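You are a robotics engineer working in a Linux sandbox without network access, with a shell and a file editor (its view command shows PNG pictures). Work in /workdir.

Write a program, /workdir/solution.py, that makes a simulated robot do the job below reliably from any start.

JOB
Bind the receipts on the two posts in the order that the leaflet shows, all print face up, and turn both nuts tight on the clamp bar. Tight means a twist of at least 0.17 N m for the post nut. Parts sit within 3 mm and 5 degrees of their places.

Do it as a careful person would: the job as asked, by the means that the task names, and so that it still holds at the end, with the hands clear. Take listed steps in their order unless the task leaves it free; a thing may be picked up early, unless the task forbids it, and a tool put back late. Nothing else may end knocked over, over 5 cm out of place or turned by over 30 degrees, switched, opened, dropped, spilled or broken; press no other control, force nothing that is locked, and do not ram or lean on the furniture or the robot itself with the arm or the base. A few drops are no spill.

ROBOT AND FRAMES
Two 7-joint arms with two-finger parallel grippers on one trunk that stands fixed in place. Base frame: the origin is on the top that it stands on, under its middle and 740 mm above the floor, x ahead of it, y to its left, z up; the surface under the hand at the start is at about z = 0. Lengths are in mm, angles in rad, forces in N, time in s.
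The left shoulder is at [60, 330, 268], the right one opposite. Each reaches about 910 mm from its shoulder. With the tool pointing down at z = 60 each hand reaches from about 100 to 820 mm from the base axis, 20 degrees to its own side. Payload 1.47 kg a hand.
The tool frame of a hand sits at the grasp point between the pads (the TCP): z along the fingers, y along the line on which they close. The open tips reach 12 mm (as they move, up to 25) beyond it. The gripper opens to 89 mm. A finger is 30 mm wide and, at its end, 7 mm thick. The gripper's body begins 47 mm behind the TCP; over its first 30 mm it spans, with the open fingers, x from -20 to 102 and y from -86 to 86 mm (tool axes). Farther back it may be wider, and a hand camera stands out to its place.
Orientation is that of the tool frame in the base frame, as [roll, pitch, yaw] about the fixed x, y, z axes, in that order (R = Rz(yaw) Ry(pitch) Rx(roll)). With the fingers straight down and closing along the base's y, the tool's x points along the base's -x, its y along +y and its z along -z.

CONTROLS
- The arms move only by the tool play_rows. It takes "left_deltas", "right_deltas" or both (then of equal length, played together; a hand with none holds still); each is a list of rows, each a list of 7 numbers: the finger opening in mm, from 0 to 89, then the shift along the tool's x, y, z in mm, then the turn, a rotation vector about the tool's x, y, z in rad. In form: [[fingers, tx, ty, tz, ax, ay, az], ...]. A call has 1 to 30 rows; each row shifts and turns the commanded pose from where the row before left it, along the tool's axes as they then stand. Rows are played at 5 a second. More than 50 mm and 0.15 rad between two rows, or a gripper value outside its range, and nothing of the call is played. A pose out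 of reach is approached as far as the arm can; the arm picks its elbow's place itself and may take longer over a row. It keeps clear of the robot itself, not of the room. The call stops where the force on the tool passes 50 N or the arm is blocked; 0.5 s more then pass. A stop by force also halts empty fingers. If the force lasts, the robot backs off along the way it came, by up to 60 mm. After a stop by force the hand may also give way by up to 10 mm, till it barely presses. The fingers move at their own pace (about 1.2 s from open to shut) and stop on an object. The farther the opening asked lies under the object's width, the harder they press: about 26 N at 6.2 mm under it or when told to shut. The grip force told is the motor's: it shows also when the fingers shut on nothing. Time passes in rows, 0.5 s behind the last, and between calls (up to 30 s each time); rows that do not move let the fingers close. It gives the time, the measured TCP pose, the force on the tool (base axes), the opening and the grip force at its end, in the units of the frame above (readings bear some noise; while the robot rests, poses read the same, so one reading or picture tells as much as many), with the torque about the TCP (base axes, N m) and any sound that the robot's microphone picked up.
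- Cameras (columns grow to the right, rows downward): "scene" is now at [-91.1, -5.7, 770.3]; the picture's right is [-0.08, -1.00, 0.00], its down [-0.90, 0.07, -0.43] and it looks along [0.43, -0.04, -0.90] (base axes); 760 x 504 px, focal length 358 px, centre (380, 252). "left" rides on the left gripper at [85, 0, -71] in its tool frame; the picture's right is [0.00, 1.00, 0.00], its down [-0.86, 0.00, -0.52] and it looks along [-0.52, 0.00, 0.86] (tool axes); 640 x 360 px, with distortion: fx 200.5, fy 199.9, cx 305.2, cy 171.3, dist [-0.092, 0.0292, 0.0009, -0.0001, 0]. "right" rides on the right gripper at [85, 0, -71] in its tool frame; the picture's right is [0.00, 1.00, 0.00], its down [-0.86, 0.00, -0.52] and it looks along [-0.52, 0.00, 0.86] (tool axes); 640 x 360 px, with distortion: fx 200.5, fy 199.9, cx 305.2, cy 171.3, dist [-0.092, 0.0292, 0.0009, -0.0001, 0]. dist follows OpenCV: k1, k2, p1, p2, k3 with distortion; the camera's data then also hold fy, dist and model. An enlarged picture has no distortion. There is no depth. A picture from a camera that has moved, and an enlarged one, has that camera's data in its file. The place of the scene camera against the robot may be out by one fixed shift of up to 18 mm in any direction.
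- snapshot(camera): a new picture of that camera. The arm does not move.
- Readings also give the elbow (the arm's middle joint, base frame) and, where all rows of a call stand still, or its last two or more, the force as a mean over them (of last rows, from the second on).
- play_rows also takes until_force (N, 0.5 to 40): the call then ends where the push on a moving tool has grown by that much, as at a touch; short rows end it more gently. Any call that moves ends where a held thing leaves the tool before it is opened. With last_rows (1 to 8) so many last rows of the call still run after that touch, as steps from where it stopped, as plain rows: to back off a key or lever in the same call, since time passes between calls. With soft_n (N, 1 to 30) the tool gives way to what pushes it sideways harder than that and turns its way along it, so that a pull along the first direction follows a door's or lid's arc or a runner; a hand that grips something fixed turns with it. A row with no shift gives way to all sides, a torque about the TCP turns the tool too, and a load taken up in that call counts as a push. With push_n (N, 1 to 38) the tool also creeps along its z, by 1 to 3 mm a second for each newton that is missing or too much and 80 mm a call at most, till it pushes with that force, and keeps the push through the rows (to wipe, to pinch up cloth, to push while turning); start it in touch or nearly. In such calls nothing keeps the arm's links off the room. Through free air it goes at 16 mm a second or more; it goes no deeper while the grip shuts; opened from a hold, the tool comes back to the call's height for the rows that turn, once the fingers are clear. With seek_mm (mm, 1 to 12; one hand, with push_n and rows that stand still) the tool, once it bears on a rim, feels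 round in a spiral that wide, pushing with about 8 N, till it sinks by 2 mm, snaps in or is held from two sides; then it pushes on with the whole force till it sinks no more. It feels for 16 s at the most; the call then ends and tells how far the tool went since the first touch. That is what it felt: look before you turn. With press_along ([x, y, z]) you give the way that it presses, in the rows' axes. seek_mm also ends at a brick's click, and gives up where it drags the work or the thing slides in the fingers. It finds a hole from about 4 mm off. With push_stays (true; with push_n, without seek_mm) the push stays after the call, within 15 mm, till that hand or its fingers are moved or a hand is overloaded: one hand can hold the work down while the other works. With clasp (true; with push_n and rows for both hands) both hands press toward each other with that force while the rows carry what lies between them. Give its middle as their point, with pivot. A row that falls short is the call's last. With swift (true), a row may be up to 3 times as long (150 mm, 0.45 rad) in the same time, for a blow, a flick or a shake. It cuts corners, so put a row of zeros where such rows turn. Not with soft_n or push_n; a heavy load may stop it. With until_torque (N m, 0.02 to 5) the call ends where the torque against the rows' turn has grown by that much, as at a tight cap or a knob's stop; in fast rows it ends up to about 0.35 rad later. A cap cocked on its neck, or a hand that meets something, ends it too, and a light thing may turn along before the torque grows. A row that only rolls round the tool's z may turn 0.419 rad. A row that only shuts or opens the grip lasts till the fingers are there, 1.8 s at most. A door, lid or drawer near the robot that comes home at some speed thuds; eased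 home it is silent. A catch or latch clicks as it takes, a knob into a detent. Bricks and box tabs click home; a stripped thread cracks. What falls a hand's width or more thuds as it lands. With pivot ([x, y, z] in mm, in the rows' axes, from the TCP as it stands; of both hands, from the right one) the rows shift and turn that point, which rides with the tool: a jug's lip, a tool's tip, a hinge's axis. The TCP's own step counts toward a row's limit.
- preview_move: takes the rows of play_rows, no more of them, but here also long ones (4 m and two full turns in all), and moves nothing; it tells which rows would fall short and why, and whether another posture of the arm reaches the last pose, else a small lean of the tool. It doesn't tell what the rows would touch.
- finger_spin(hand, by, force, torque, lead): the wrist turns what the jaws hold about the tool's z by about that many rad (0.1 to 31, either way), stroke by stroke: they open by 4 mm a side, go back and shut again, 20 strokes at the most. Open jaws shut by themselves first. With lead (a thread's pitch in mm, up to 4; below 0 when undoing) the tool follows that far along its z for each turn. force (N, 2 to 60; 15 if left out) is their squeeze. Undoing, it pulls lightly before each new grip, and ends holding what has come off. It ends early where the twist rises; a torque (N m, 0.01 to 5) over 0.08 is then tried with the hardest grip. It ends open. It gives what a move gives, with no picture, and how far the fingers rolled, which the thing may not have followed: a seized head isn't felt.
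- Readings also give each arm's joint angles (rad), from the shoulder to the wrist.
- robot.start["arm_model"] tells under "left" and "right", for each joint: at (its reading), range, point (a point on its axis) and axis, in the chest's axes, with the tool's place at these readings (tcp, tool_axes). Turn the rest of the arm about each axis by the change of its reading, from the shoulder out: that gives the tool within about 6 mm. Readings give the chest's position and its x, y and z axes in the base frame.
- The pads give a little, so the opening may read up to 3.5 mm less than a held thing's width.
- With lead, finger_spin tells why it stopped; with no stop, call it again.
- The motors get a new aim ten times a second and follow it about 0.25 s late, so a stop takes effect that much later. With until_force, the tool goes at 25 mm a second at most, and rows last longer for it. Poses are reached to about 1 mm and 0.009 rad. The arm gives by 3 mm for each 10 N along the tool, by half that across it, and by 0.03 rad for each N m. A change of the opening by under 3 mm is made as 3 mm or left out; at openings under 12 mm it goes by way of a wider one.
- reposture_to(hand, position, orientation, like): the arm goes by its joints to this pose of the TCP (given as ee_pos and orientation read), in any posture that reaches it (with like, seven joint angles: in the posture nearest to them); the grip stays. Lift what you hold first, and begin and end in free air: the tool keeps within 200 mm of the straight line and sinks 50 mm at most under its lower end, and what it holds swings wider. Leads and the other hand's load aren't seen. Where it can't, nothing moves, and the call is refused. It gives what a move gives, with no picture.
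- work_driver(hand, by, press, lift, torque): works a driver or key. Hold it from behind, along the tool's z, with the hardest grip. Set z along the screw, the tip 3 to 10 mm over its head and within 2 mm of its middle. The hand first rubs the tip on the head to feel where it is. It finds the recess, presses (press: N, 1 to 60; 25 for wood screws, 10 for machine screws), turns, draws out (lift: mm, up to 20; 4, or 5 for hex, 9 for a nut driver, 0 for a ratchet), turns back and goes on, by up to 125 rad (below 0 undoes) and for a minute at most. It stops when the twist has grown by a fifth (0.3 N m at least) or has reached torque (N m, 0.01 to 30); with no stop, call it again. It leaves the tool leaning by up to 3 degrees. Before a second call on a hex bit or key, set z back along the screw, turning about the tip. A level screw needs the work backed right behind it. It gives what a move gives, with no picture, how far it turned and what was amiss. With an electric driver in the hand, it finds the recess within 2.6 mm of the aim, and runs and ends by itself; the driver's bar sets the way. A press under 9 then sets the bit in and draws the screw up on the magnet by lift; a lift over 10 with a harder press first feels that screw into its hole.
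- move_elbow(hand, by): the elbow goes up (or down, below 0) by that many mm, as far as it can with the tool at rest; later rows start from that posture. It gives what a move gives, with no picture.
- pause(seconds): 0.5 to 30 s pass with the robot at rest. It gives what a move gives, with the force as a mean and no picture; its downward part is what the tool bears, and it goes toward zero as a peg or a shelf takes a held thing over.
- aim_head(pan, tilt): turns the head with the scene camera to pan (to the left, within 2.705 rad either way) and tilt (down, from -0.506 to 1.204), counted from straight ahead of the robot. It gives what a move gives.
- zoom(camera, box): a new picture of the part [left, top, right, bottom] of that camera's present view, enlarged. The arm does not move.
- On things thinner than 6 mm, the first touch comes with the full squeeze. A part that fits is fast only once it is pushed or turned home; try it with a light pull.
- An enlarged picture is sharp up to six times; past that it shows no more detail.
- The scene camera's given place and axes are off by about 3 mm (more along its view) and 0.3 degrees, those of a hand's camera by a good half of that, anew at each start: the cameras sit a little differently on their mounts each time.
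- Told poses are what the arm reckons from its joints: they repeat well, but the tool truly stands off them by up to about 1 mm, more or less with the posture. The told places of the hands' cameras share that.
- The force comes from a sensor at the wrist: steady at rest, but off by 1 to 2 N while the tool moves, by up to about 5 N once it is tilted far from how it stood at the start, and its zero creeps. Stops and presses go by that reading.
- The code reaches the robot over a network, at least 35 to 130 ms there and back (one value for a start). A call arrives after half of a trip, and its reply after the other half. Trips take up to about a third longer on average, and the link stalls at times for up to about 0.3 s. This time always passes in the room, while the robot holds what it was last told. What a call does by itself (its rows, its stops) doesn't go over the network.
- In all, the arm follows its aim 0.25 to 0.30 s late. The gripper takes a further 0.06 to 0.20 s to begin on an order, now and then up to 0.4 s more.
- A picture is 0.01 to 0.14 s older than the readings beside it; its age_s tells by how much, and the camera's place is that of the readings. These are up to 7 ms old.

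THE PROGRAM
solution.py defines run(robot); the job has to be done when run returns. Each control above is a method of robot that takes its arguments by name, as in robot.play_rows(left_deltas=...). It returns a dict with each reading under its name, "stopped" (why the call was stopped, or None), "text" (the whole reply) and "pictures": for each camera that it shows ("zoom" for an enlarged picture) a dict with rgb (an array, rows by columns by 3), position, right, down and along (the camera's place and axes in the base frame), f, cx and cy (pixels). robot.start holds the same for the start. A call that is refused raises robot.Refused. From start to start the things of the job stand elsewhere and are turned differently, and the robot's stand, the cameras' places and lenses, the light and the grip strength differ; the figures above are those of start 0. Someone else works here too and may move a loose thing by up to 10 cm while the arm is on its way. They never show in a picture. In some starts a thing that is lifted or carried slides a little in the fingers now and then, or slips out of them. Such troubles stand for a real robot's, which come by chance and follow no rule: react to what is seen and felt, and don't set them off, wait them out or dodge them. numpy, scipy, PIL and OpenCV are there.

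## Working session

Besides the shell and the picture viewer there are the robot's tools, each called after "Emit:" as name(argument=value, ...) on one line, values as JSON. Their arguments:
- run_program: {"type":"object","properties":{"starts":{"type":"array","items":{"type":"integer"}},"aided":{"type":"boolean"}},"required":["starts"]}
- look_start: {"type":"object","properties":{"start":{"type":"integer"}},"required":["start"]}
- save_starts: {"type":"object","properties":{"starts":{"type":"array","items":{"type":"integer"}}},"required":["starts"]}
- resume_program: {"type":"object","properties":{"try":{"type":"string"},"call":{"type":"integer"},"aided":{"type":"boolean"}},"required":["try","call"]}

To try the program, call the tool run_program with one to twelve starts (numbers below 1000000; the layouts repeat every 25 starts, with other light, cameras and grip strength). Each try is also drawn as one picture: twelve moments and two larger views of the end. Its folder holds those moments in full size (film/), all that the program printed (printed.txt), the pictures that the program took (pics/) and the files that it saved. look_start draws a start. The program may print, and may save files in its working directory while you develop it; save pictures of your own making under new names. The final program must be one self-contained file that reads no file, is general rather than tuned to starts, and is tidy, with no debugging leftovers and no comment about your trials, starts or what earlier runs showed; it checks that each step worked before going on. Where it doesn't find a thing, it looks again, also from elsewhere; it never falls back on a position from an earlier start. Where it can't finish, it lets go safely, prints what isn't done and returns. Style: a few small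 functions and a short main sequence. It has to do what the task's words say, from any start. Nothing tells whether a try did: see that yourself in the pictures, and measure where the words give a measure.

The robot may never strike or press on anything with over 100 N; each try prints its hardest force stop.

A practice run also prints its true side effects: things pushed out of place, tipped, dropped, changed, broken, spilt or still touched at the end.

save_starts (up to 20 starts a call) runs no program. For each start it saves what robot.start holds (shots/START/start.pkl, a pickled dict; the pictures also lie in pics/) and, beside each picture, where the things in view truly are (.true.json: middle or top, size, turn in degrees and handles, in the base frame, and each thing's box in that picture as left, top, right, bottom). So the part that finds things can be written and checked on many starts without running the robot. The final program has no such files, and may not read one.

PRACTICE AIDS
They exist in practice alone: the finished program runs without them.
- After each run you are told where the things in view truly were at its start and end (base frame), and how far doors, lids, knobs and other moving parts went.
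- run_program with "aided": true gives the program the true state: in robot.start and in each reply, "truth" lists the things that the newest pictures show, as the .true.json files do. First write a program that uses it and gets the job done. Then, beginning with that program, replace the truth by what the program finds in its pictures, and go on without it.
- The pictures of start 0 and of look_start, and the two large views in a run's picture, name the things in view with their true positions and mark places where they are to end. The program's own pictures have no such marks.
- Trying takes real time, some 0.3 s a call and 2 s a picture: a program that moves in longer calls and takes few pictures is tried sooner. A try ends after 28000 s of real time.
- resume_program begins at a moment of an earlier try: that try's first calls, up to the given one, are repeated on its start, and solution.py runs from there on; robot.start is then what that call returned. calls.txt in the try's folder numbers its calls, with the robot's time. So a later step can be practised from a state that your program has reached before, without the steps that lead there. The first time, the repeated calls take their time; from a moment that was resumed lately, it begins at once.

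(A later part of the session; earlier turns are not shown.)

```bash
cd /workdir; ls; wc -l src/*; cat src/a_head.py; cat src/b_see.py
```

```text
build.py
dev
mont.py
pics
runs
shots
solution.py
src
src_v1
src_v2
src_v3
src_v4
src_v5
start0
view
  119 src/a_head.py
  289 src/b_see.py
  221 src/c_move.py
  737 src/d_job.py
   71 src/z_debug.py
 1437 total
"""Binds the receipts: wads, dividers, cover and clamp bar go onto the posts, then both nuts are turned tight.

Lengths are in mm, angles in rad. A pose is a 4x4 matrix in the base frame. A part's frame lies in the middle
of its top face, x along its length, y toward its holes, z out of its print.
"""
import contextlib
import itertools
from dataclasses import dataclass, field, replace

import cv2
import numpy as np
from scipy.spatial.transform import Rotation


@dataclass(frozen=True)
class Part:
    name: str
    size: tuple           # length, width, thickness
    colour: tuple         # log red/green, log blue/green and log brightness, each against the wood of the top
    holes: tuple = ()     # x, y, radius
    tab: float = None     # y of a divider's tab
    shade: float = 0.35   # how far the log brightness may stray
    rounding: float = 0   # radius of its edges
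    lie: str = "flat"     # or "face down" or "on edge"; the frame is then that of the side which is on top
    label: tuple = field(default=(), compare=False)   # left, bottom, right, top
    load: tuple = field(default=(), compare=False)    # blocks that stand on it and hide its edges

    @property
    def nut(self):
        return self.name == "nut"

    @property
    def sheet(self):
        return self.size[1] in (55, 57)

    @property
    def thin(self):
        return self.size[2] < 4

    @property
    def wall(self):
        """How much of its side shows. That of the bar mirrors what lies round it."""
        return {"clamp bar": 0, "nut": 11}.get(self.name, self.size[2])


def punched(y):
    return (-40, y, 3.25), (40, y, 3.25)


def wad(name, colour):
    return Part(name + " wad", WAD_SIZE, colour, punched(15.5))


def divider(name, colour, tab):
    return Part(name + " divider", (130, 55, 1.5), colour, punched(15.5), tab=tab, shade=0.5)


WAD_SIZE = (130, 55, 12)
NAVY = (-0.37, 0.57, -0.62)
BACK = Part("binder back", (156, 70, 9), NAVY, label=(-66.1, 5.8, 54.1, 25.2), rounding=2.3)
COVER = Part("cover", (134, 57, 3), NAVY, punched(15.5), label=(-38, -21, 38, -1))
BAR = Part("clamp bar", (120, 18, 9), (-0.22, 0.34, 0.35), punched(0), shade=0.7)
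BAR_ON_EDGE = replace(BAR, lie="on edge", size=(120, 9, 18), holes=())
NUT = Part("nut", (25, 25, 16), (-0.2, 0.31, -0.85), ((0, 0, 2.85),), shade=0.5)
NUT_ON_EDGE = replace(NUT, lie="on edge", size=(25, 25, 25))
NUT_FACE_DOWN = replace(NUT, lie="face down")
NUT_RINGS = (12.75, 0), (12.75, -11), (7, -16)    # radius and height of the knurled disc's rims and of the boss's
FINGERTIP = Part("fingertip", (0, 0, 0), NUT.colour)     # a point to be pressed on
FINGERS = Part("fingers", (30, 104, 0), NUT.colour, shade=1)
LEAFLET_ORDER = (
    wad("white", (-0.2, 0.28, 0.5)), divider("red", (0.79, 0.26, -0.31), -20.6),
    wad("yellow", (-0.15, -0.22, 0.36)), divider("green", (-0.93, -0.2, -0.37), -6.9),
    wad("pink", (0.11, 0.38, 0.3)), divider("orange", (0.37, -0.3, 0), 6.9),
    wad("blue", (-0.44, 0.5, 0.3)), divider("purple", (0.2, 0.99, -0.12), 20.6),
    COVER, BAR)
POSTS = np.array([[-46, 15.5, 78], [34, 15.5, 78]])   # their tips, in the frame of the back


def lies(part):
    """The ways in which the part may come to lie, first as it should."""
    if part.sheet:
        return part, replace(part, lie="face down", tab=None, label=())
    return {NUT: (NUT, NUT_ON_EDGE, NUT_FACE_DOWN), BAR: (BAR, BAR_ON_EDGE)}.get(part, (part,))


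# ---------------------------------------------------------------- poses

def pose(position=(0, 0, 0), turn=(0, 0, 0)):
    matrix = np.eye(4)
    matrix[:3, :3] = Rotation.from_rotvec(turn).as_matrix()
    matrix[:3, 3] = position
    return matrix


def level(x, y, z, yaw=0.0):
    return pose((x, y, z), (0, 0, yaw))


def apply(matrix, points):
    return np.asarray(points, float) @ matrix[:3, :3].T + matrix[:3, 3]


def turn_of(matrix):
    return Rotation.from_matrix(matrix[:3, :3]).as_rotvec()


def yaw_of(matrix):
    return np.arctan2(matrix[1, 0], matrix[0, 0])


def tilt_of(matrix):
    return np.arccos(min(1.0, abs(matrix[2, 2])))


def wrap(angle):
    return (angle + np.pi) % (2 * np.pi) - np.pi


inv = np.linalg.inv


# ---------------------------------------------------------------- seeing

GOOD = 0.5      # share of a part's edges that has to be found
FALLEN = [*itertools.product((5, 20, 40, 60, 80), [(0, 0, 0)]),     # heights and tilts at which a part may land
          *itertools.product((18, 35, 60), [(0.5, 0, 0), (-0.5, 0, 0), (1.1, 0, 0), (-1.1, 0, 0), (0, 0.4, 0), (0, -0.4, 0)])]
TRIED = []  #D


def project(picture, points):
    rays = points - picture["position"]
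    depth = np.maximum(rays @ picture["along"], 1.0)
    return np.stack([picture["f"] * (rays @ picture["right"]) / depth + picture["cx"] - 0.5,
                     picture["f"] * (rays @ picture["down"]) / depth + picture["cy"] - 0.5], -1)


def sample(image, pixels):
    """Colours at these pixels; NaN outside the picture."""
    return cv2.remap(image, pixels.astype(np.float32), None, cv2.INTER_LINEAR, borderValue=(np.nan,) * 3)


def tint(rgb):
    red, green, blue = np.moveaxis(np.log(rgb + 4.0), -1, 0)
    return np.stack([red - green, blue - green, (red + green + blue) / 3], -1)


def wood_tint(picture):
    """The tint of the wooden top, which stands for the camera's colour cast and exposure."""
    tints = tint(picture["rgb"][::3, ::3]).reshape(-1, 3)
    wooden = (np.abs(tints[:, :2] - (0.18, -0.31)) < 0.17).all(1)
    return np.median(tints[wooden], 0) if wooden.sum() > 200 else np.array([0.18, -0.31, 4.45])


def likeness(picture, rgb, part):
    """How well each colour suits the part, from 0 to 1. Vivid colours and black shift most with the light."""
    off = tint(rgb) - picture["wood"] - part.colour
    slack = 0.075 + 0.16 * np.hypot(part.colour[0] + 0.19, part.colour[1] - 0.31) + 0.04 * part.nut
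    far = (off[..., 0] ** 2 + off[..., 1] ** 2) / slack ** 2 + ((off[..., 2] + 0.1) / (1.4 * part.shade)) ** 2
    return np.nan_to_num(1 / (1 + (far / 2) ** 2))


def box_corners(left, bottom, right, top):
    return np.array([[left, bottom], [right, bottom], [right, top], [left, top]], float)


def circle(x, y, radius, count):
    angles = np.arange(count) * 2 * np.pi / count
    return np.c_[x + radius * np.cos(angles), y + radius * np.sin(angles)]


def outline(part, margin=0):
    x, y = np.array(part.size[:2]) / 2 + margin
    if part.nut:
        return circle(0, 0, NUT_RINGS[0][0] + margin, 32)
    corners = box_corners(-x, -y, x, y)
    if part.tab is None:
        return corners
    return np.insert(corners, 2, box_corners(x, part.tab - 6.9, x + 14, part.tab + 6.9), axis=0)


def space_round(part, place, margin):
    """Points that span the part and a margin round it."""
    rim = outline(part, margin)
    return apply(place, np.c_[rim, np.zeros(len(rim))])


def line(start, end, spacing):
    """Rows of point and tangent along a straight edge."""
    start, way = np.array(start, float), np.subtract(end, start)
    length = np.linalg.norm(way)
    count = max(1, int(length / spacing)) if length > 0.5 else 0
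    return np.array([[*(start + way * (i + 0.5) / count), *way / length] for i in range(count)]).reshape(-1, 6)


def contour(corners, eye, top=0, foot=0):
    """The edges of a counterclockwise polygon at the height top, but at foot where the eye sees its wall."""
    edges = []
    for start, end in zip(corners, np.roll(corners, -1, 0)):
        z = foot if (eye[:2] - start) @ (end[1] - start[1], start[0] - end[0]) > 0 else top
        edges.append(line((*start, z), (*end, z), 3.5))
    return np.vstack(edges)


def grazed(edges, eye, radius):
    """Moves edges from the core of a rounded shape out to where the eye's rays graze it."""
    outward = np.cross(edges[:, 3:], eye - edges[:, :3])
    return np.c_[edges[:, :3] + radius * outward / np.linalg.norm(outward, axis=1, keepdims=True), edges[:, 3:]]


def finger_edges():
    """The outline of the wide open fingers as their camera sees it, in the tool frame."""
    spans = np.array([[(15, 52.1, -4), (15, 52.1, 9)], [(13.3, 50, 12.2), (13.3, 47.4, 12.2)],
                      [(8, 44.4, 10.2), (-12, 44.4, 10.2)], [(-14.3, 44.4, 8), (-14.3, 44.4, -20)]])
    return np.vstack([line(*ends, 0.8) for ends in (*spans, *spans[:, ::-1] * (1, -1, 1))])


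def nut_edges(part, eye):
    """The outline of a nut that has fallen over, and its hole if the eye sees one. On edge, its boss points along -x."""
    lie = pose((5.5, 0, -12.5), (0, np.pi / 2, 0)) if part == NUT_ON_EDGE else pose((0, 0, -16), (np.pi, 0, 0))
    *rings, top, bottom = (apply(lie, np.c_[circle(0, 0, radius, 32), np.full(32, z)])
                           for radius, z in (*NUT_RINGS, (2.85, 0), (2.85, -16)))
    points, sight = np.vstack(rings), eye / np.linalg.norm(eye)
    across = np.cross((0, 1, 0.01), sight)
    flat = (points - eye) @ np.c_[across, np.cross(sight, across)] / ((eye - points) @ sight)[:, None]
    hull = cv2.convexHull(1000 * flat.astype(np.float32), returnPoints=False)[:, 0]
    groups = [(0, line(points[a], points[b], 2)) for a, b in zip(hull, np.roll(hull, -1)) if (a < 64) == (b < 64)]
    for hole, facing in ((top, lie[:3, 2]), (bottom, -lie[:3, 2])):
        if facing @ sight > 0.25:
            groups += [(1, line(start, end, 1)) for start, end in zip(hole[::2], np.roll(hole[::2], 1, 0))]
    return groups


def visible_edges(part, eye):
    """The part's edges as the eye sees them: rows of point, tangent and group (0 outline, 1 holes or posts, 2 label)."""
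    if part == FINGERS:
        return np.pad(finger_edges(), ((0, 0), (0, 1)))
    if part in (NUT_ON_EDGE, NUT_FACE_DOWN):
        return np.vstack([np.c_[edges, np.full(len(edges), group)] for group, edges in nut_edges(part, eye)])
    thickness, radius = part.size[2], part.rounding
    groups = [(0, grazed(contour(outline(part, -radius), eye, -radius, radius - part.wall), eye, radius))]
    groups += [(1, contour(circle(*hole, 16)[::-1], eye, 0, -thickness * (thickness < 4))) for hole in part.holes]
    if part.label:
        groups.append((2, contour(box_corners(*part.label), eye)))
    if part == BACK:
        threads = [(tip - (0, 0, 15), tip - (0, 0, 2.5)) for tip in POSTS]
        groups += [(1, grazed(line(*ends[::way], 1), eye, 2.5)) for ends in threads for way in (1, -1)]
    return np.vstack([np.c_[edges, np.full(len(edges), group)] for group, edges in groups])


def as_block(part, place):
    """A block is a pose with the low and the high corner of a box."""
    rim = outline(part, 1)
    return place, (*rim.min(0), -part.size[2] - 0.5), (*rim.max(0), 0.3)


def moved(by, blocks):
    return tuple((by @ place, low, high) for place, low, high in blocks)


def hidden(points, eye, blocks):
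    """Which points lie behind any of the blocks."""
    mask = np.zeros(len(points), bool)
    for place, low, high in blocks:
        start = apply(inv(place), eye)
        rays = apply(inv(place), points) - start + 1e-9
        crossings = np.sort([(np.array(low) - start) / rays, (np.array(high) - start) / rays], 0)
        enter, leave = crossings[0].max(1), crossings[1].min(1)
        mask |= (enter < leave) & (enter < 1) & (leave > 0)
    return mask


def edges_in_view(picture, part, place, blocks):
    edges = visible_edges(part, apply(inv(place), picture["position"]))
    points = apply(place, edges[:, :3])
    pixels = project(picture, points)
    framed = ((pixels > 8) & (pixels + 8 < picture["rgb"].shape[1::-1])).all(1)
    return edges[framed & ~hidden(points, picture["position"], [*blocks, *moved(place, part.load)])]


def edge_offsets(picture, part, place, edges, reach):
    """For each edge point: how far off (px) the picture's edge lies, within about reach mm, and how clear it is."""
    rims = np.c_[edges[:, :2], np.where((edges[:, 2] == -part.wall) & (part.wall > 10), 0, edges[:, 2])]
    pixels, along, rims = (project(picture, apply(place, p)) for p in (edges[:, :3], edges[:, :3] + edges[:, 3:6], rims))
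    along = (along - pixels) / (np.linalg.norm(along - pixels, axis=1, keepdims=True) + 1e-9)
    outward = along[:, ::-1] * (-1, 1)
    span = max(1.5, reach * picture["f"] / np.linalg.norm(place[:3, 3] - picture["position"]))
    steps = np.arange(-int(1.5 * span) - 5, int(1.5 * span) + 5.1, 0.5)
    across = pixels[:, None] + steps[:, None] * outward[:, None]
    colours = np.mean([sample(picture["smooth"], across + shift * along[:, None]) for shift in (-1, 0, 1)], 0)
    change = np.nan_to_num(np.linalg.norm(colours[:, 8:-4] - colours[:, 4:-8], axis=2))
    steps, to_rim = steps[6:-6], ((rims - pixels) * outward).sum(1, keepdims=True)
    steps = np.where(abs(steps - to_rim) < abs(steps), steps - to_rim, steps)     # a wall shows by its rim or its foot
    own = likeness(picture, colours, part)
    border = np.where(edges[:, 6:] == 0, 0.15 + own[:, 1:-11] * (1.2 - own[:, 11:-1]), 1)
    peaks = (change >= np.roll(change, 1, 1)) & (change >= np.roll(change, -1, 1))
    merit = (peaks * np.sqrt(change) * border * np.exp(-0.5 * (steps / span) ** 2))[:, 1:-1]
    best, rows = merit.argmax(1) + 1, np.arange(len(edges))
    before, at, after = (change[rows, best + i] for i in (-1, 0, 1))
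    offsets = steps[rows, best] + 0.25 * (before - after) / np.minimum(before - 2 * at + after, -1e-6)
    return outward, offsets, np.clip((at - 4) / 8, 0, 1) * (merit.max(1) > 0), span


def fit(picture, part, guess, slack, blocks=()):
    """Refines a pose until the part's edges lie on the picture's. slack: how far its height (mm) and tilt may be off.

    Returns the pose and, for each group of edges in view, the share that was found; the outline comes first.
    """
    place = guess
    prior = np.diag(1 / np.array([30, 30, slack[0], slack[1], slack[1], 0.5]))
    for reach in (7, 5, 3.5, 2.5, 2.5, 1.5, 1.5, 1, 0.7, 0.7):
        edges = edges_in_view(picture, part, place, blocks)
        if len(edges) < 25:
            return place, [0.0]
        outward, offsets, clarity, span = edge_offsets(picture, part, place, edges, reach)
        pixels = project(picture, apply(place, edges[:, :3]))
        slopes = np.stack([((project(picture, apply(place @ pose(d[:3], d[3:]), edges[:, :3])) - pixels)
                            * outward).sum(1) for d in np.eye(6) * 1e-3], 1) * 1e3
        drift = inv(guess) @ place
        drift, step = np.r_[drift[:3, 3], turn_of(drift)], np.zeros(6)
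        for scale in (span, span / 2, span / 3, span / 4):
            weights = clarity / (1 + ((offsets - slopes @ step) / scale) ** 2) ** 2 / scale ** 2 / 4
            step = np.linalg.solve(slopes.T * weights @ slopes + prior ** 2,
                                   slopes.T @ (weights * offsets) - prior ** 2 @ drift)
        place = place @ pose(step[:3], step[3:])
    found = clarity * (np.abs(offsets - slopes @ step) < 0.7 * span)
    return place, [found[edges[:, 6] == group].mean() for group in np.unique(edges[:, 6])]


def patches(picture, part, plane, extent, count):
    """Poses in the plane, within extent (x, y) of its origin, of the patches most like the part in colour and shape."""
    cell = 2.0
    length, width, thickness = part.size
    xs, ys = (np.arange(-half - length / 2, half + length / 2, cell) for half in extent)
    grid = np.stack([*np.meshgrid(xs, ys), np.full((len(ys), len(xs)), -thickness / 2)], -1)
    like = likeness(picture, sample(picture["smooth"], project(picture, apply(plane, grid))), part).astype(np.float32)
    u, v = np.meshgrid(*[np.arange(-int(length / 3) - 4, int(length / 3) + 5) * cell] * 2)
    angles = [0] if part.nut else np.radians(np.arange(-88, 90, 4))
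    scores = []
    for angle in angles:
        x, y = u * np.cos(angle) + v * np.sin(angle), v * np.cos(angle) - u * np.sin(angle)
        out = np.hypot(x, y) - length / 2 if part.nut else np.maximum(abs(x) - length / 2, abs(y) - width / 2)
        rim, ring = (out < 0) & (out > -14), (out > 2) & (out < 10)
        scores.append(cv2.filter2D(like, -1, rim / rim.sum() - 0.8 * ring / ring.sum(), borderType=cv2.BORDER_CONSTANT))
    score, turn = np.max(scores, 0), np.argmax(scores, 0)
    for _ in range(count):
        at = np.unravel_index(score.argmax(), score.shape)
        if score[at] < 0.25:
            return
        yield plane @ level(*grid[at][:2], 0, angles[turn[at]])
        score[np.linalg.norm(grid - grid[at], axis=2) < max(width / 2, 25)] = 0


def coloured(picture, part, place, blocks):
    """Whether the rim of the part's top has its colour, as far as it is in view."""
    corners = outline(replace(part, tab=None), -3)
    points = apply(place, contour(corners, np.zeros(3))[:, :3])
    points = points[~hidden(points, picture["position"], [*blocks, *moved(place, part.load)])]
    return len(points) > 0 and likeness(picture, sample(picture["smooth"], project(picture, points[None])), part).mean() > 0.25


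def along_ray(picture, place, z):
    """The pose at this height that lies behind the same pixel."""
    ray = picture["position"] - place[:3, 3]
    return pose(ray * (z - place[2, 3]) / ray[2]) @ place


def printed(picture, place, blocks):
    """Whether a sheet shows print: marks away from its edges and holes that are darker or lighter than the rest."""
    points = apply(place, np.stack(np.meshgrid(np.arange(-55, 55, 0.5), np.arange(-23, 9, 0.5), 0), -1)[:, :, 0])
    light = np.nan_to_num(tint(sample(picture["smooth"], project(picture, points)))[..., 2]).astype(np.float32)
    seen = (light > 0) & ~hidden(points.reshape(-1, 3), picture["position"], blocks).reshape(light.shape)
    marks = np.maximum(*(cv2.morphologyEx(light, kind, np.ones((9, 9))) for kind in (cv2.MORPH_TOPHAT, cv2.MORPH_BLACKHAT)))
    return (seen & (marks > 0.25)).sum() > 0.03 * seen.sum()


def detect(picture, part, plane, extent, blocks, fallen=False):
    """How well the part is seen at or near the plane's origin, and its pose. A freer fit has to be clearly better."""
    slacks = ((0.3, 0.003), (10, 0.003)) if part.nut else ((10, 0.003), (10, 0.15))
    count = 12 if part == NUT_ON_EDGE else 2 if part.sheet or part == BACK else 1
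    guesses = [patch @ level(0, 0, 0, 2 * np.pi * i / count)
               for patch in patches(picture, part, plane, extent, 2) for i in range(count)] + [plane]
    if fallen:
        part, slacks = replace(part, label=()), slacks[1:]
        guesses = [along_ray(picture, guess, z) @ pose(turn=tilt) for guess in guesses for z, tilt in FALLEN
                   if not (part.nut and any(tilt))]
    best = GOOD, None
    for guess, (rank, slack) in itertools.product(guesses, enumerate(slacks)):
        place, shares = fit(picture, part, guess, slack, blocks)
        TRIED.append((min(shares), place))  #D
        quality = min(shares) - 0.08 * rank - 0.1 * fallen
        another = part.nut and abs(place[2, 3] - guess[2, 3]) > 30
        if quality > best[0] and not another and coloured(picture, part, place, blocks):
            if not part.sheet or printed(picture, place, [*blocks, *moved(place, part.load)]) == (part.lie == "flat"):
                best = quality, place
    return best


def develop(picture, wood):
    return dict(picture, wood=wood, smooth=cv2.GaussianBlur(picture["rgb"].astype(np.float32), (0, 0), 0.7))


def box_round(lens, points):
    """The box, in a camera's whole picture, that takes in these points."""
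    flat = (project(lens, points) - (lens["cx"], lens["cy"])) / lens["f"]
    square, (k1, k2, *_) = np.minimum((flat ** 2).sum(1, keepdims=True), 3), lens.get("dist", (0, 0))
    pixels = flat * (1 + k1 * square + k2 * square ** 2) * lens["f"] + (lens["cx"], lens["cy"])
    size = np.array(lens["rgb"].shape[1::-1])
    return np.r_[np.clip(pixels.min(0) - 8, 0, size - 60), np.clip(pixels.max(0) + 8, 60, size)].astype(int).tolist()
```

```bash
cd /workdir; cat -n src/c_move.py; cat src/z_debug.py
```

```text
     1	
     2	
     3	# ---------------------------------------------------------------- moving
     4	
     5	DOWN = pose(turn=(np.pi, 0, 0))     # turns a level frame into a tool frame with the fingers down
     6	PARKED = [-0.3, -0.96, -0.39, 2.5, -0.32, 1.56, -0.53]
     7	ERR = []  #D
     8	TRAVEL = 150                        # height of the TCP at which a held part clears the posts and the cartons
     9	
    10	
    11	class Setback(Exception):
    12	    """A step did not work out; it may when it is begun anew."""
    13	
    14	
    15	class NotFound(Setback):
    16	    pass
    17	
    18	
    19	class OutOfReach(Setback):
    20	    pass
    21	
    22	
    23	class NoGrip(Setback):
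    24	    pass
    25	
    26	
    27	def fingertip(opening):
    28	    """How far the fingertips reach beyond the TCP."""
    29	    return np.interp(opening, [0, 25, 40, 55, 62, 70, 89], [24.8, 25.2, 24, 22, 20.7, 18.7, 12.2])
    30	
    31	
    32	def raised(place, by):
    33	    return level(0, 0, by) @ place
    34	
    35	
    36	def at_height(place, z):
    37	    return raised(place, z - place[2, 3])
    38	
    39	
    40	def drawn_back(tool, by):
    41	    return tool @ pose((0, 0, -by))
    42	
    43	
    44	def hover(tool):
    45	    """The pose at the travelling height from which the tool comes in to this one."""
    46	    return at_height(drawn_back(tool, min(150, (TRAVEL - tool[2, 3]) / max(0.1, -tool[2, 2]))), TRAVEL)
    47	
    48	
    49	def near_wall(tool):
    50	    """Whether the wrist comes near the wall behind the top, or the leaflet that leans against it."""
    51	    x, _, z = apply(tool, [(0, 0, -150), (0, 0, -270)]).T
    52	    return (x > 430 + 0.7 * np.minimum(z, 240)).any()
    53	
    54	
    55	def rows_along(start, goals, opening, step, turn_step):
    56	    rows = []
    57	    for goal in goals:
    58	        shift, turn = goal[:3, 3] - start[:3, 3], turn_of(inv(start) @ goal)
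    59	        count = int(max(np.linalg.norm(shift) / step, np.linalg.norm(turn) / turn_step)) + 1
    60	        for i in range(count):
    61	            axes = (start @ pose(turn=turn * i / count))[:3, :3]
    62	            rows.append([float(value) for value in (opening, *shift @ axes / count, *turn / count)])
    63	        start = goal
    64	    return rows
    65	
    66	
    67	class Arm:
    68	    """One arm with its camera. tool is its measured pose, aim the commanded one, from which the rows go on."""
    69	
    70	    def __init__(self, robot, name):
    71	        self.robot, self.name, self.side = robot, name, 1 if name == "left" else -1
    72	        self.base = np.array([60, 330 * self.side])
    73	        self.opening, self.parked, self.stretched = 89, False, False
    74	        self.read(robot.start)
    75	        self.aim = self.tool
    76	        self.lens, self.lens_tool = robot.start["pictures"][name], self.tool
    77	        self.eye, self.wood = apply(inv(self.tool), self.lens["position"]), wood_tint(self.lens)
    78	
    79	    def read(self, reply):
    80	        turn = Rotation.from_euler("xyz", reply[self.name + "_orientation"]).as_rotvec()
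    81	        self.tool = pose(reply[self.name + "_ee_pos"], turn)
    82	        self.width, self.torque = reply[self.name + "_grip_width"], reply[self.name + "_wrist_torque"][2]
    83	        self.wrist = -self.side * reply[self.name + "_joint angles"][6]     # grows as the tool rolls clockwise
    84	
    85	    def play(self, rows, **limits):
    86	        """Tells whether the rows were played to their end."""
    87	        reply = self.robot.play_rows(**{self.name + "_deltas": rows}, **limits)
    88	        self.read(reply)
    89	        self.stretched = "out of reach" in reply["text"]
    90	        done = not reply["stopped"] and not self.stretched
    91	        tell(self, reply, done)  #D
    92	        if not done or "push_n" in limits:
    93	            self.aim = self.tool
    94	        return done
    95	
    96	    def rest(self, count=1):
    97	        return [[self.opening] + [0] * 6] * count
    98	
    99	    def move(self, *goals, step=45, **limits):
   100	        """Moves straight from goal to goal. Tells whether it got to the last."""
   101	        rows = rows_along(self.aim, goals, self.opening, step, 0.14) + self.rest()
   102	        self.aim, self.parked = goals[-1], False
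   103	        return all(self.play(rows[first:first + 30], **limits) for first in range(0, len(rows), 30))
   104	
   105	    def sink(self, goal):
   106	        """Goes straight down until it touches. The first legs are short, and each makes up for the play in the joints."""
   107	        top, trim = self.aim[2, 3], np.zeros(2)
   108	        for z in [*np.arange(top - 4, max(top - 38, goal[2, 3] + 2), -4), goal[2, 3]]:
   109	            trim += 0.6 * (self.aim[:2, 3] - trim - self.tool[:2, 3])
   110	            touched = not self.move(level(*trim, 0) @ at_height(goal, z), step=5, until_force=4)
   111	            ERR.append(np.linalg.norm(self.tool[:2, 3] - goal[:2, 3]))  #D
   112	            if touched:
   113	                break
   114	        note("sink", np.array(ERR)); del ERR[:]  #D
   115	
   116	    def roll(self, by, **limits):
   117	        count = int(abs(by) / 0.4) + 1
   118	        self.aim = self.aim @ pose(turn=(0, 0, by))
   119	        return self.play([[self.opening, 0, 0, 0, 0, 0, by / count]] * count + self.rest(2), **limits)
   120	
   121	    def grip(self, opening):
   122	        self.opening = float(min(opening, 89))
   123	        self.play(self.rest())
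   124	
   125	    def holds(self, part):
   126	        return abs(self.width - part.size[1]) < 2.5
   127	
   128	    def lift(self):
   129	        if self.aim[2, 3] < TRAVEL - 1:
   130	            self.move(at_height(self.aim, TRAVEL), step=25)
   131	
   132	    def park(self):
   133	        """Swings the arm out of the way of the other one and of the head's view."""
   134	        if not self.parked:
   135	            goal = level(200, 520 * self.side, 300) @ DOWN
   136	            self.lift()
   137	            self.move(*self.route(self.aim, goal))
   138	            with contextlib.suppress(self.robot.Refused):
   139	                self.read(self.robot.reposture_to(hand=self.name, position=goal[:3, 3].tolist(),
   140	                                                  orientation=[np.pi, 0, 0], like=PARKED))
   141	                self.aim = goal
   142	            self.parked = True
   143	
   144	    def bearing(self, place):
   145	        x, y = place[:2, 3] - self.base
   146	        return np.arctan2(y, x)
   147	
   148	    def twist(self, place):
   149	        """How far the wrist is wound at this tool pose."""
   150	        return wrap(yaw_of(place) - self.bearing(place))
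   151	
   152	    def route(self, start, goal):
   153	        """Waypoints that keep off the arm's own base and turn the wrist the way it is free to."""
   154	        yaws = [self.bearing(end) + self.twist(end) for end in (start, goal)]
   155	        leans = [turn_of(level(0, 0, 0, -yaw) @ end @ DOWN) for yaw, end in zip(yaws, (start, goal))]
   156	        nearest = min(300, *(np.linalg.norm(end[:2, 3] - self.base) + 40 for end in (start, goal)))
   157	        points = []
   158	        for share in (0.25, 0.5, 0.75):
   159	            position, yaw, lean = (a + (b - a) * share for a, b in ((start[:3, 3], goal[:3, 3]), yaws, leans))
   160	            out = position[:2] - self.base
   161	            out *= max(1, nearest / np.linalg.norm(out))
   162	            points.append(level(*(self.base + out), position[2], yaw) @ pose(turn=lean) @ DOWN)
   163	        return points + [goal]
   164	
   165	    def reaches(self, path):
   166	        return reach_together({self: path})
   167	
   168	    def travel(self, goal):
   169	        if not self.move(*self.route(self.aim, goal)):
   170	            raise Setback("the %s hand was stopped on its way" % self.name)
   171	        off = inv(goal) @ self.tool
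   172	        if np.linalg.norm(off[:3, 3]) > 1.5 or np.linalg.norm(turn_of(off)) > 0.012:
   173	            note("resync", off)  #D
   174	            self.aim = self.tool
   175	
   176	    def look(self, points):
   177	        """An enlarged picture of the space round these points."""
   178	        box = box_round(self.lens, apply(self.lens_tool @ inv(self.tool), points))
   179	        picture = self.robot.zoom(camera=self.name, box=box)["pictures"]["zoom"]
   180	        return develop(dict(picture, position=apply(self.tool, self.eye)), self.wood)
   181	
   182	    def blocks(self):
   183	        """The gripper, as boxes that hide things from its camera."""
   184	        half, tip = self.width / 2, fingertip(self.width)
   185	        boxes = [((-45, -65, -200), (45, 65, -46))]
   186	        for side in (-1, 1):
   187	            for x, outer, low in ((16, half + 12, tip + 1), (19, half + 44, tip - 36)):
   188	                boxes.append(((-x, min(side * half, side * outer), -50), (x, max(side * half, side * outer), low)))
   189	        return [(self.tool, low, high) for low, high in boxes]
   190	
   191	
   192	def reach_together(paths):
   193	    """Whether these hands, one after the other, can each follow its path."""
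   194	    paths = {arm: arm.route(arm.aim, path[0]) + path[1:] for arm, path in paths.items()}
   195	    if any(near_wall(tool) for path in paths.values() for tool in path):
   196	        return False
   197	    plans, deltas = {arm: rows_along(arm.aim, path, arm.opening, 1000, 4) for arm, path in paths.items()}, {}
   198	    for arm in plans:
   199	        deltas[arm.name + "_deltas"] = [row for mover, rows in plans.items()
   200	                                        for row in (rows if mover is arm else arm.rest(len(rows)))]
   201	    try:
   202	        text = arm.robot.preview_move(**deltas)["text"]
   203	    except arm.robot.Refused as refusal:
   204	        text = str(refusal)
   205	    return "every row is in reach" in text
   206	
   207	
   208	class Head:
   209	    """The scene camera, aimed at the middle of the top."""
   210	
   211	    def __init__(self, robot):
   212	        self.robot = robot
   213	        robot.aim_head(pan=-0.15, tilt=1.15)
   214	        self.lens = robot.snapshot(camera="scene")["pictures"]["scene"]
   215	        self.wood = wood_tint(self.lens)
   216	
   217	    def look(self, points):
   218	        return develop(self.robot.zoom(camera="scene", box=box_round(self.lens, points))["pictures"]["zoom"], self.wood)
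   219	
   220	    def blocks(self):
   221	        return []


import pickle, time
np.set_printoptions(precision=2, suppress=True, linewidth=200)
LOG, CALLS = [], [0, 0.0]


def show(place):
    return "[%.1f %.1f %.1f y%.1f t%.1f]" % (*place[:3, 3], np.degrees(yaw_of(place)), np.degrees(tilt_of(place)))


OUT = open("notes.txt", "w", buffering=1)
plain_print = print


def print(*items):
    plain_print(*items, file=OUT)
    if not str(items[0]).split()[0].isdigit() and items[0] != "bound":
        plain_print(*items)


def note(*items):
    print("%4.0f #%d" % (CALLS[1], CALLS[0]), *[show(i) if getattr(i, "shape", 0) == (4, 4) else "%.2f" % i if isinstance(i, (float, np.floating)) else i for i in items])


def keep(tag, picture, **more):
    if "part" in more:
        more["part"] = dict(more["part"].__dict__)
    LOG.append(dict(tag=tag, t=CALLS[1], picture={k: v for k, v in picture.items() if k != "smooth"}, **more))
    return len(LOG) - 1


def tell(arm, reply, done):
    lines = [l for l in reply["text"].splitlines() if not l.startswith(("left_", "right_", "time", "chest", "head", "left joints", "right joints", "stopped", "picture", "stops so far"))]
    if not done or lines:
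        note("  !", arm.name, arm.tool, "w", arm.width, "F", reply[arm.name + "_ft_force"], (reply["stopped"] or "")[:90], str(lines)[:220])


def tried():
    best = sorted(TRIED, key=lambda t: -t[0])[:2]
    del TRIED[:]
    return ["%.2f %s" % (q, show(p)) for q, p in best]


class Spy:
    def __init__(self, robot):
        self.robot = robot

    def __getattr__(self, name):
        thing = getattr(self.robot, name)
        if name in ("start", "Refused"):
            return thing

        def call(**arguments):
            reply = thing(**arguments)
            CALLS[0] += 1
            CALLS[1] = reply.get("time", CALLS[1])
            return reply
        return call


plain_run = run


def run(robot):
    began = time.process_time()
    try:
        plain_run(Spy(robot))
    finally:
        pickle.dump(LOG, open("log.pkl", "wb"))
        print("end: robot time %.0f, calls %d, cpu %.0f" % (CALLS[1], CALLS[0], time.process_time() - began))
```

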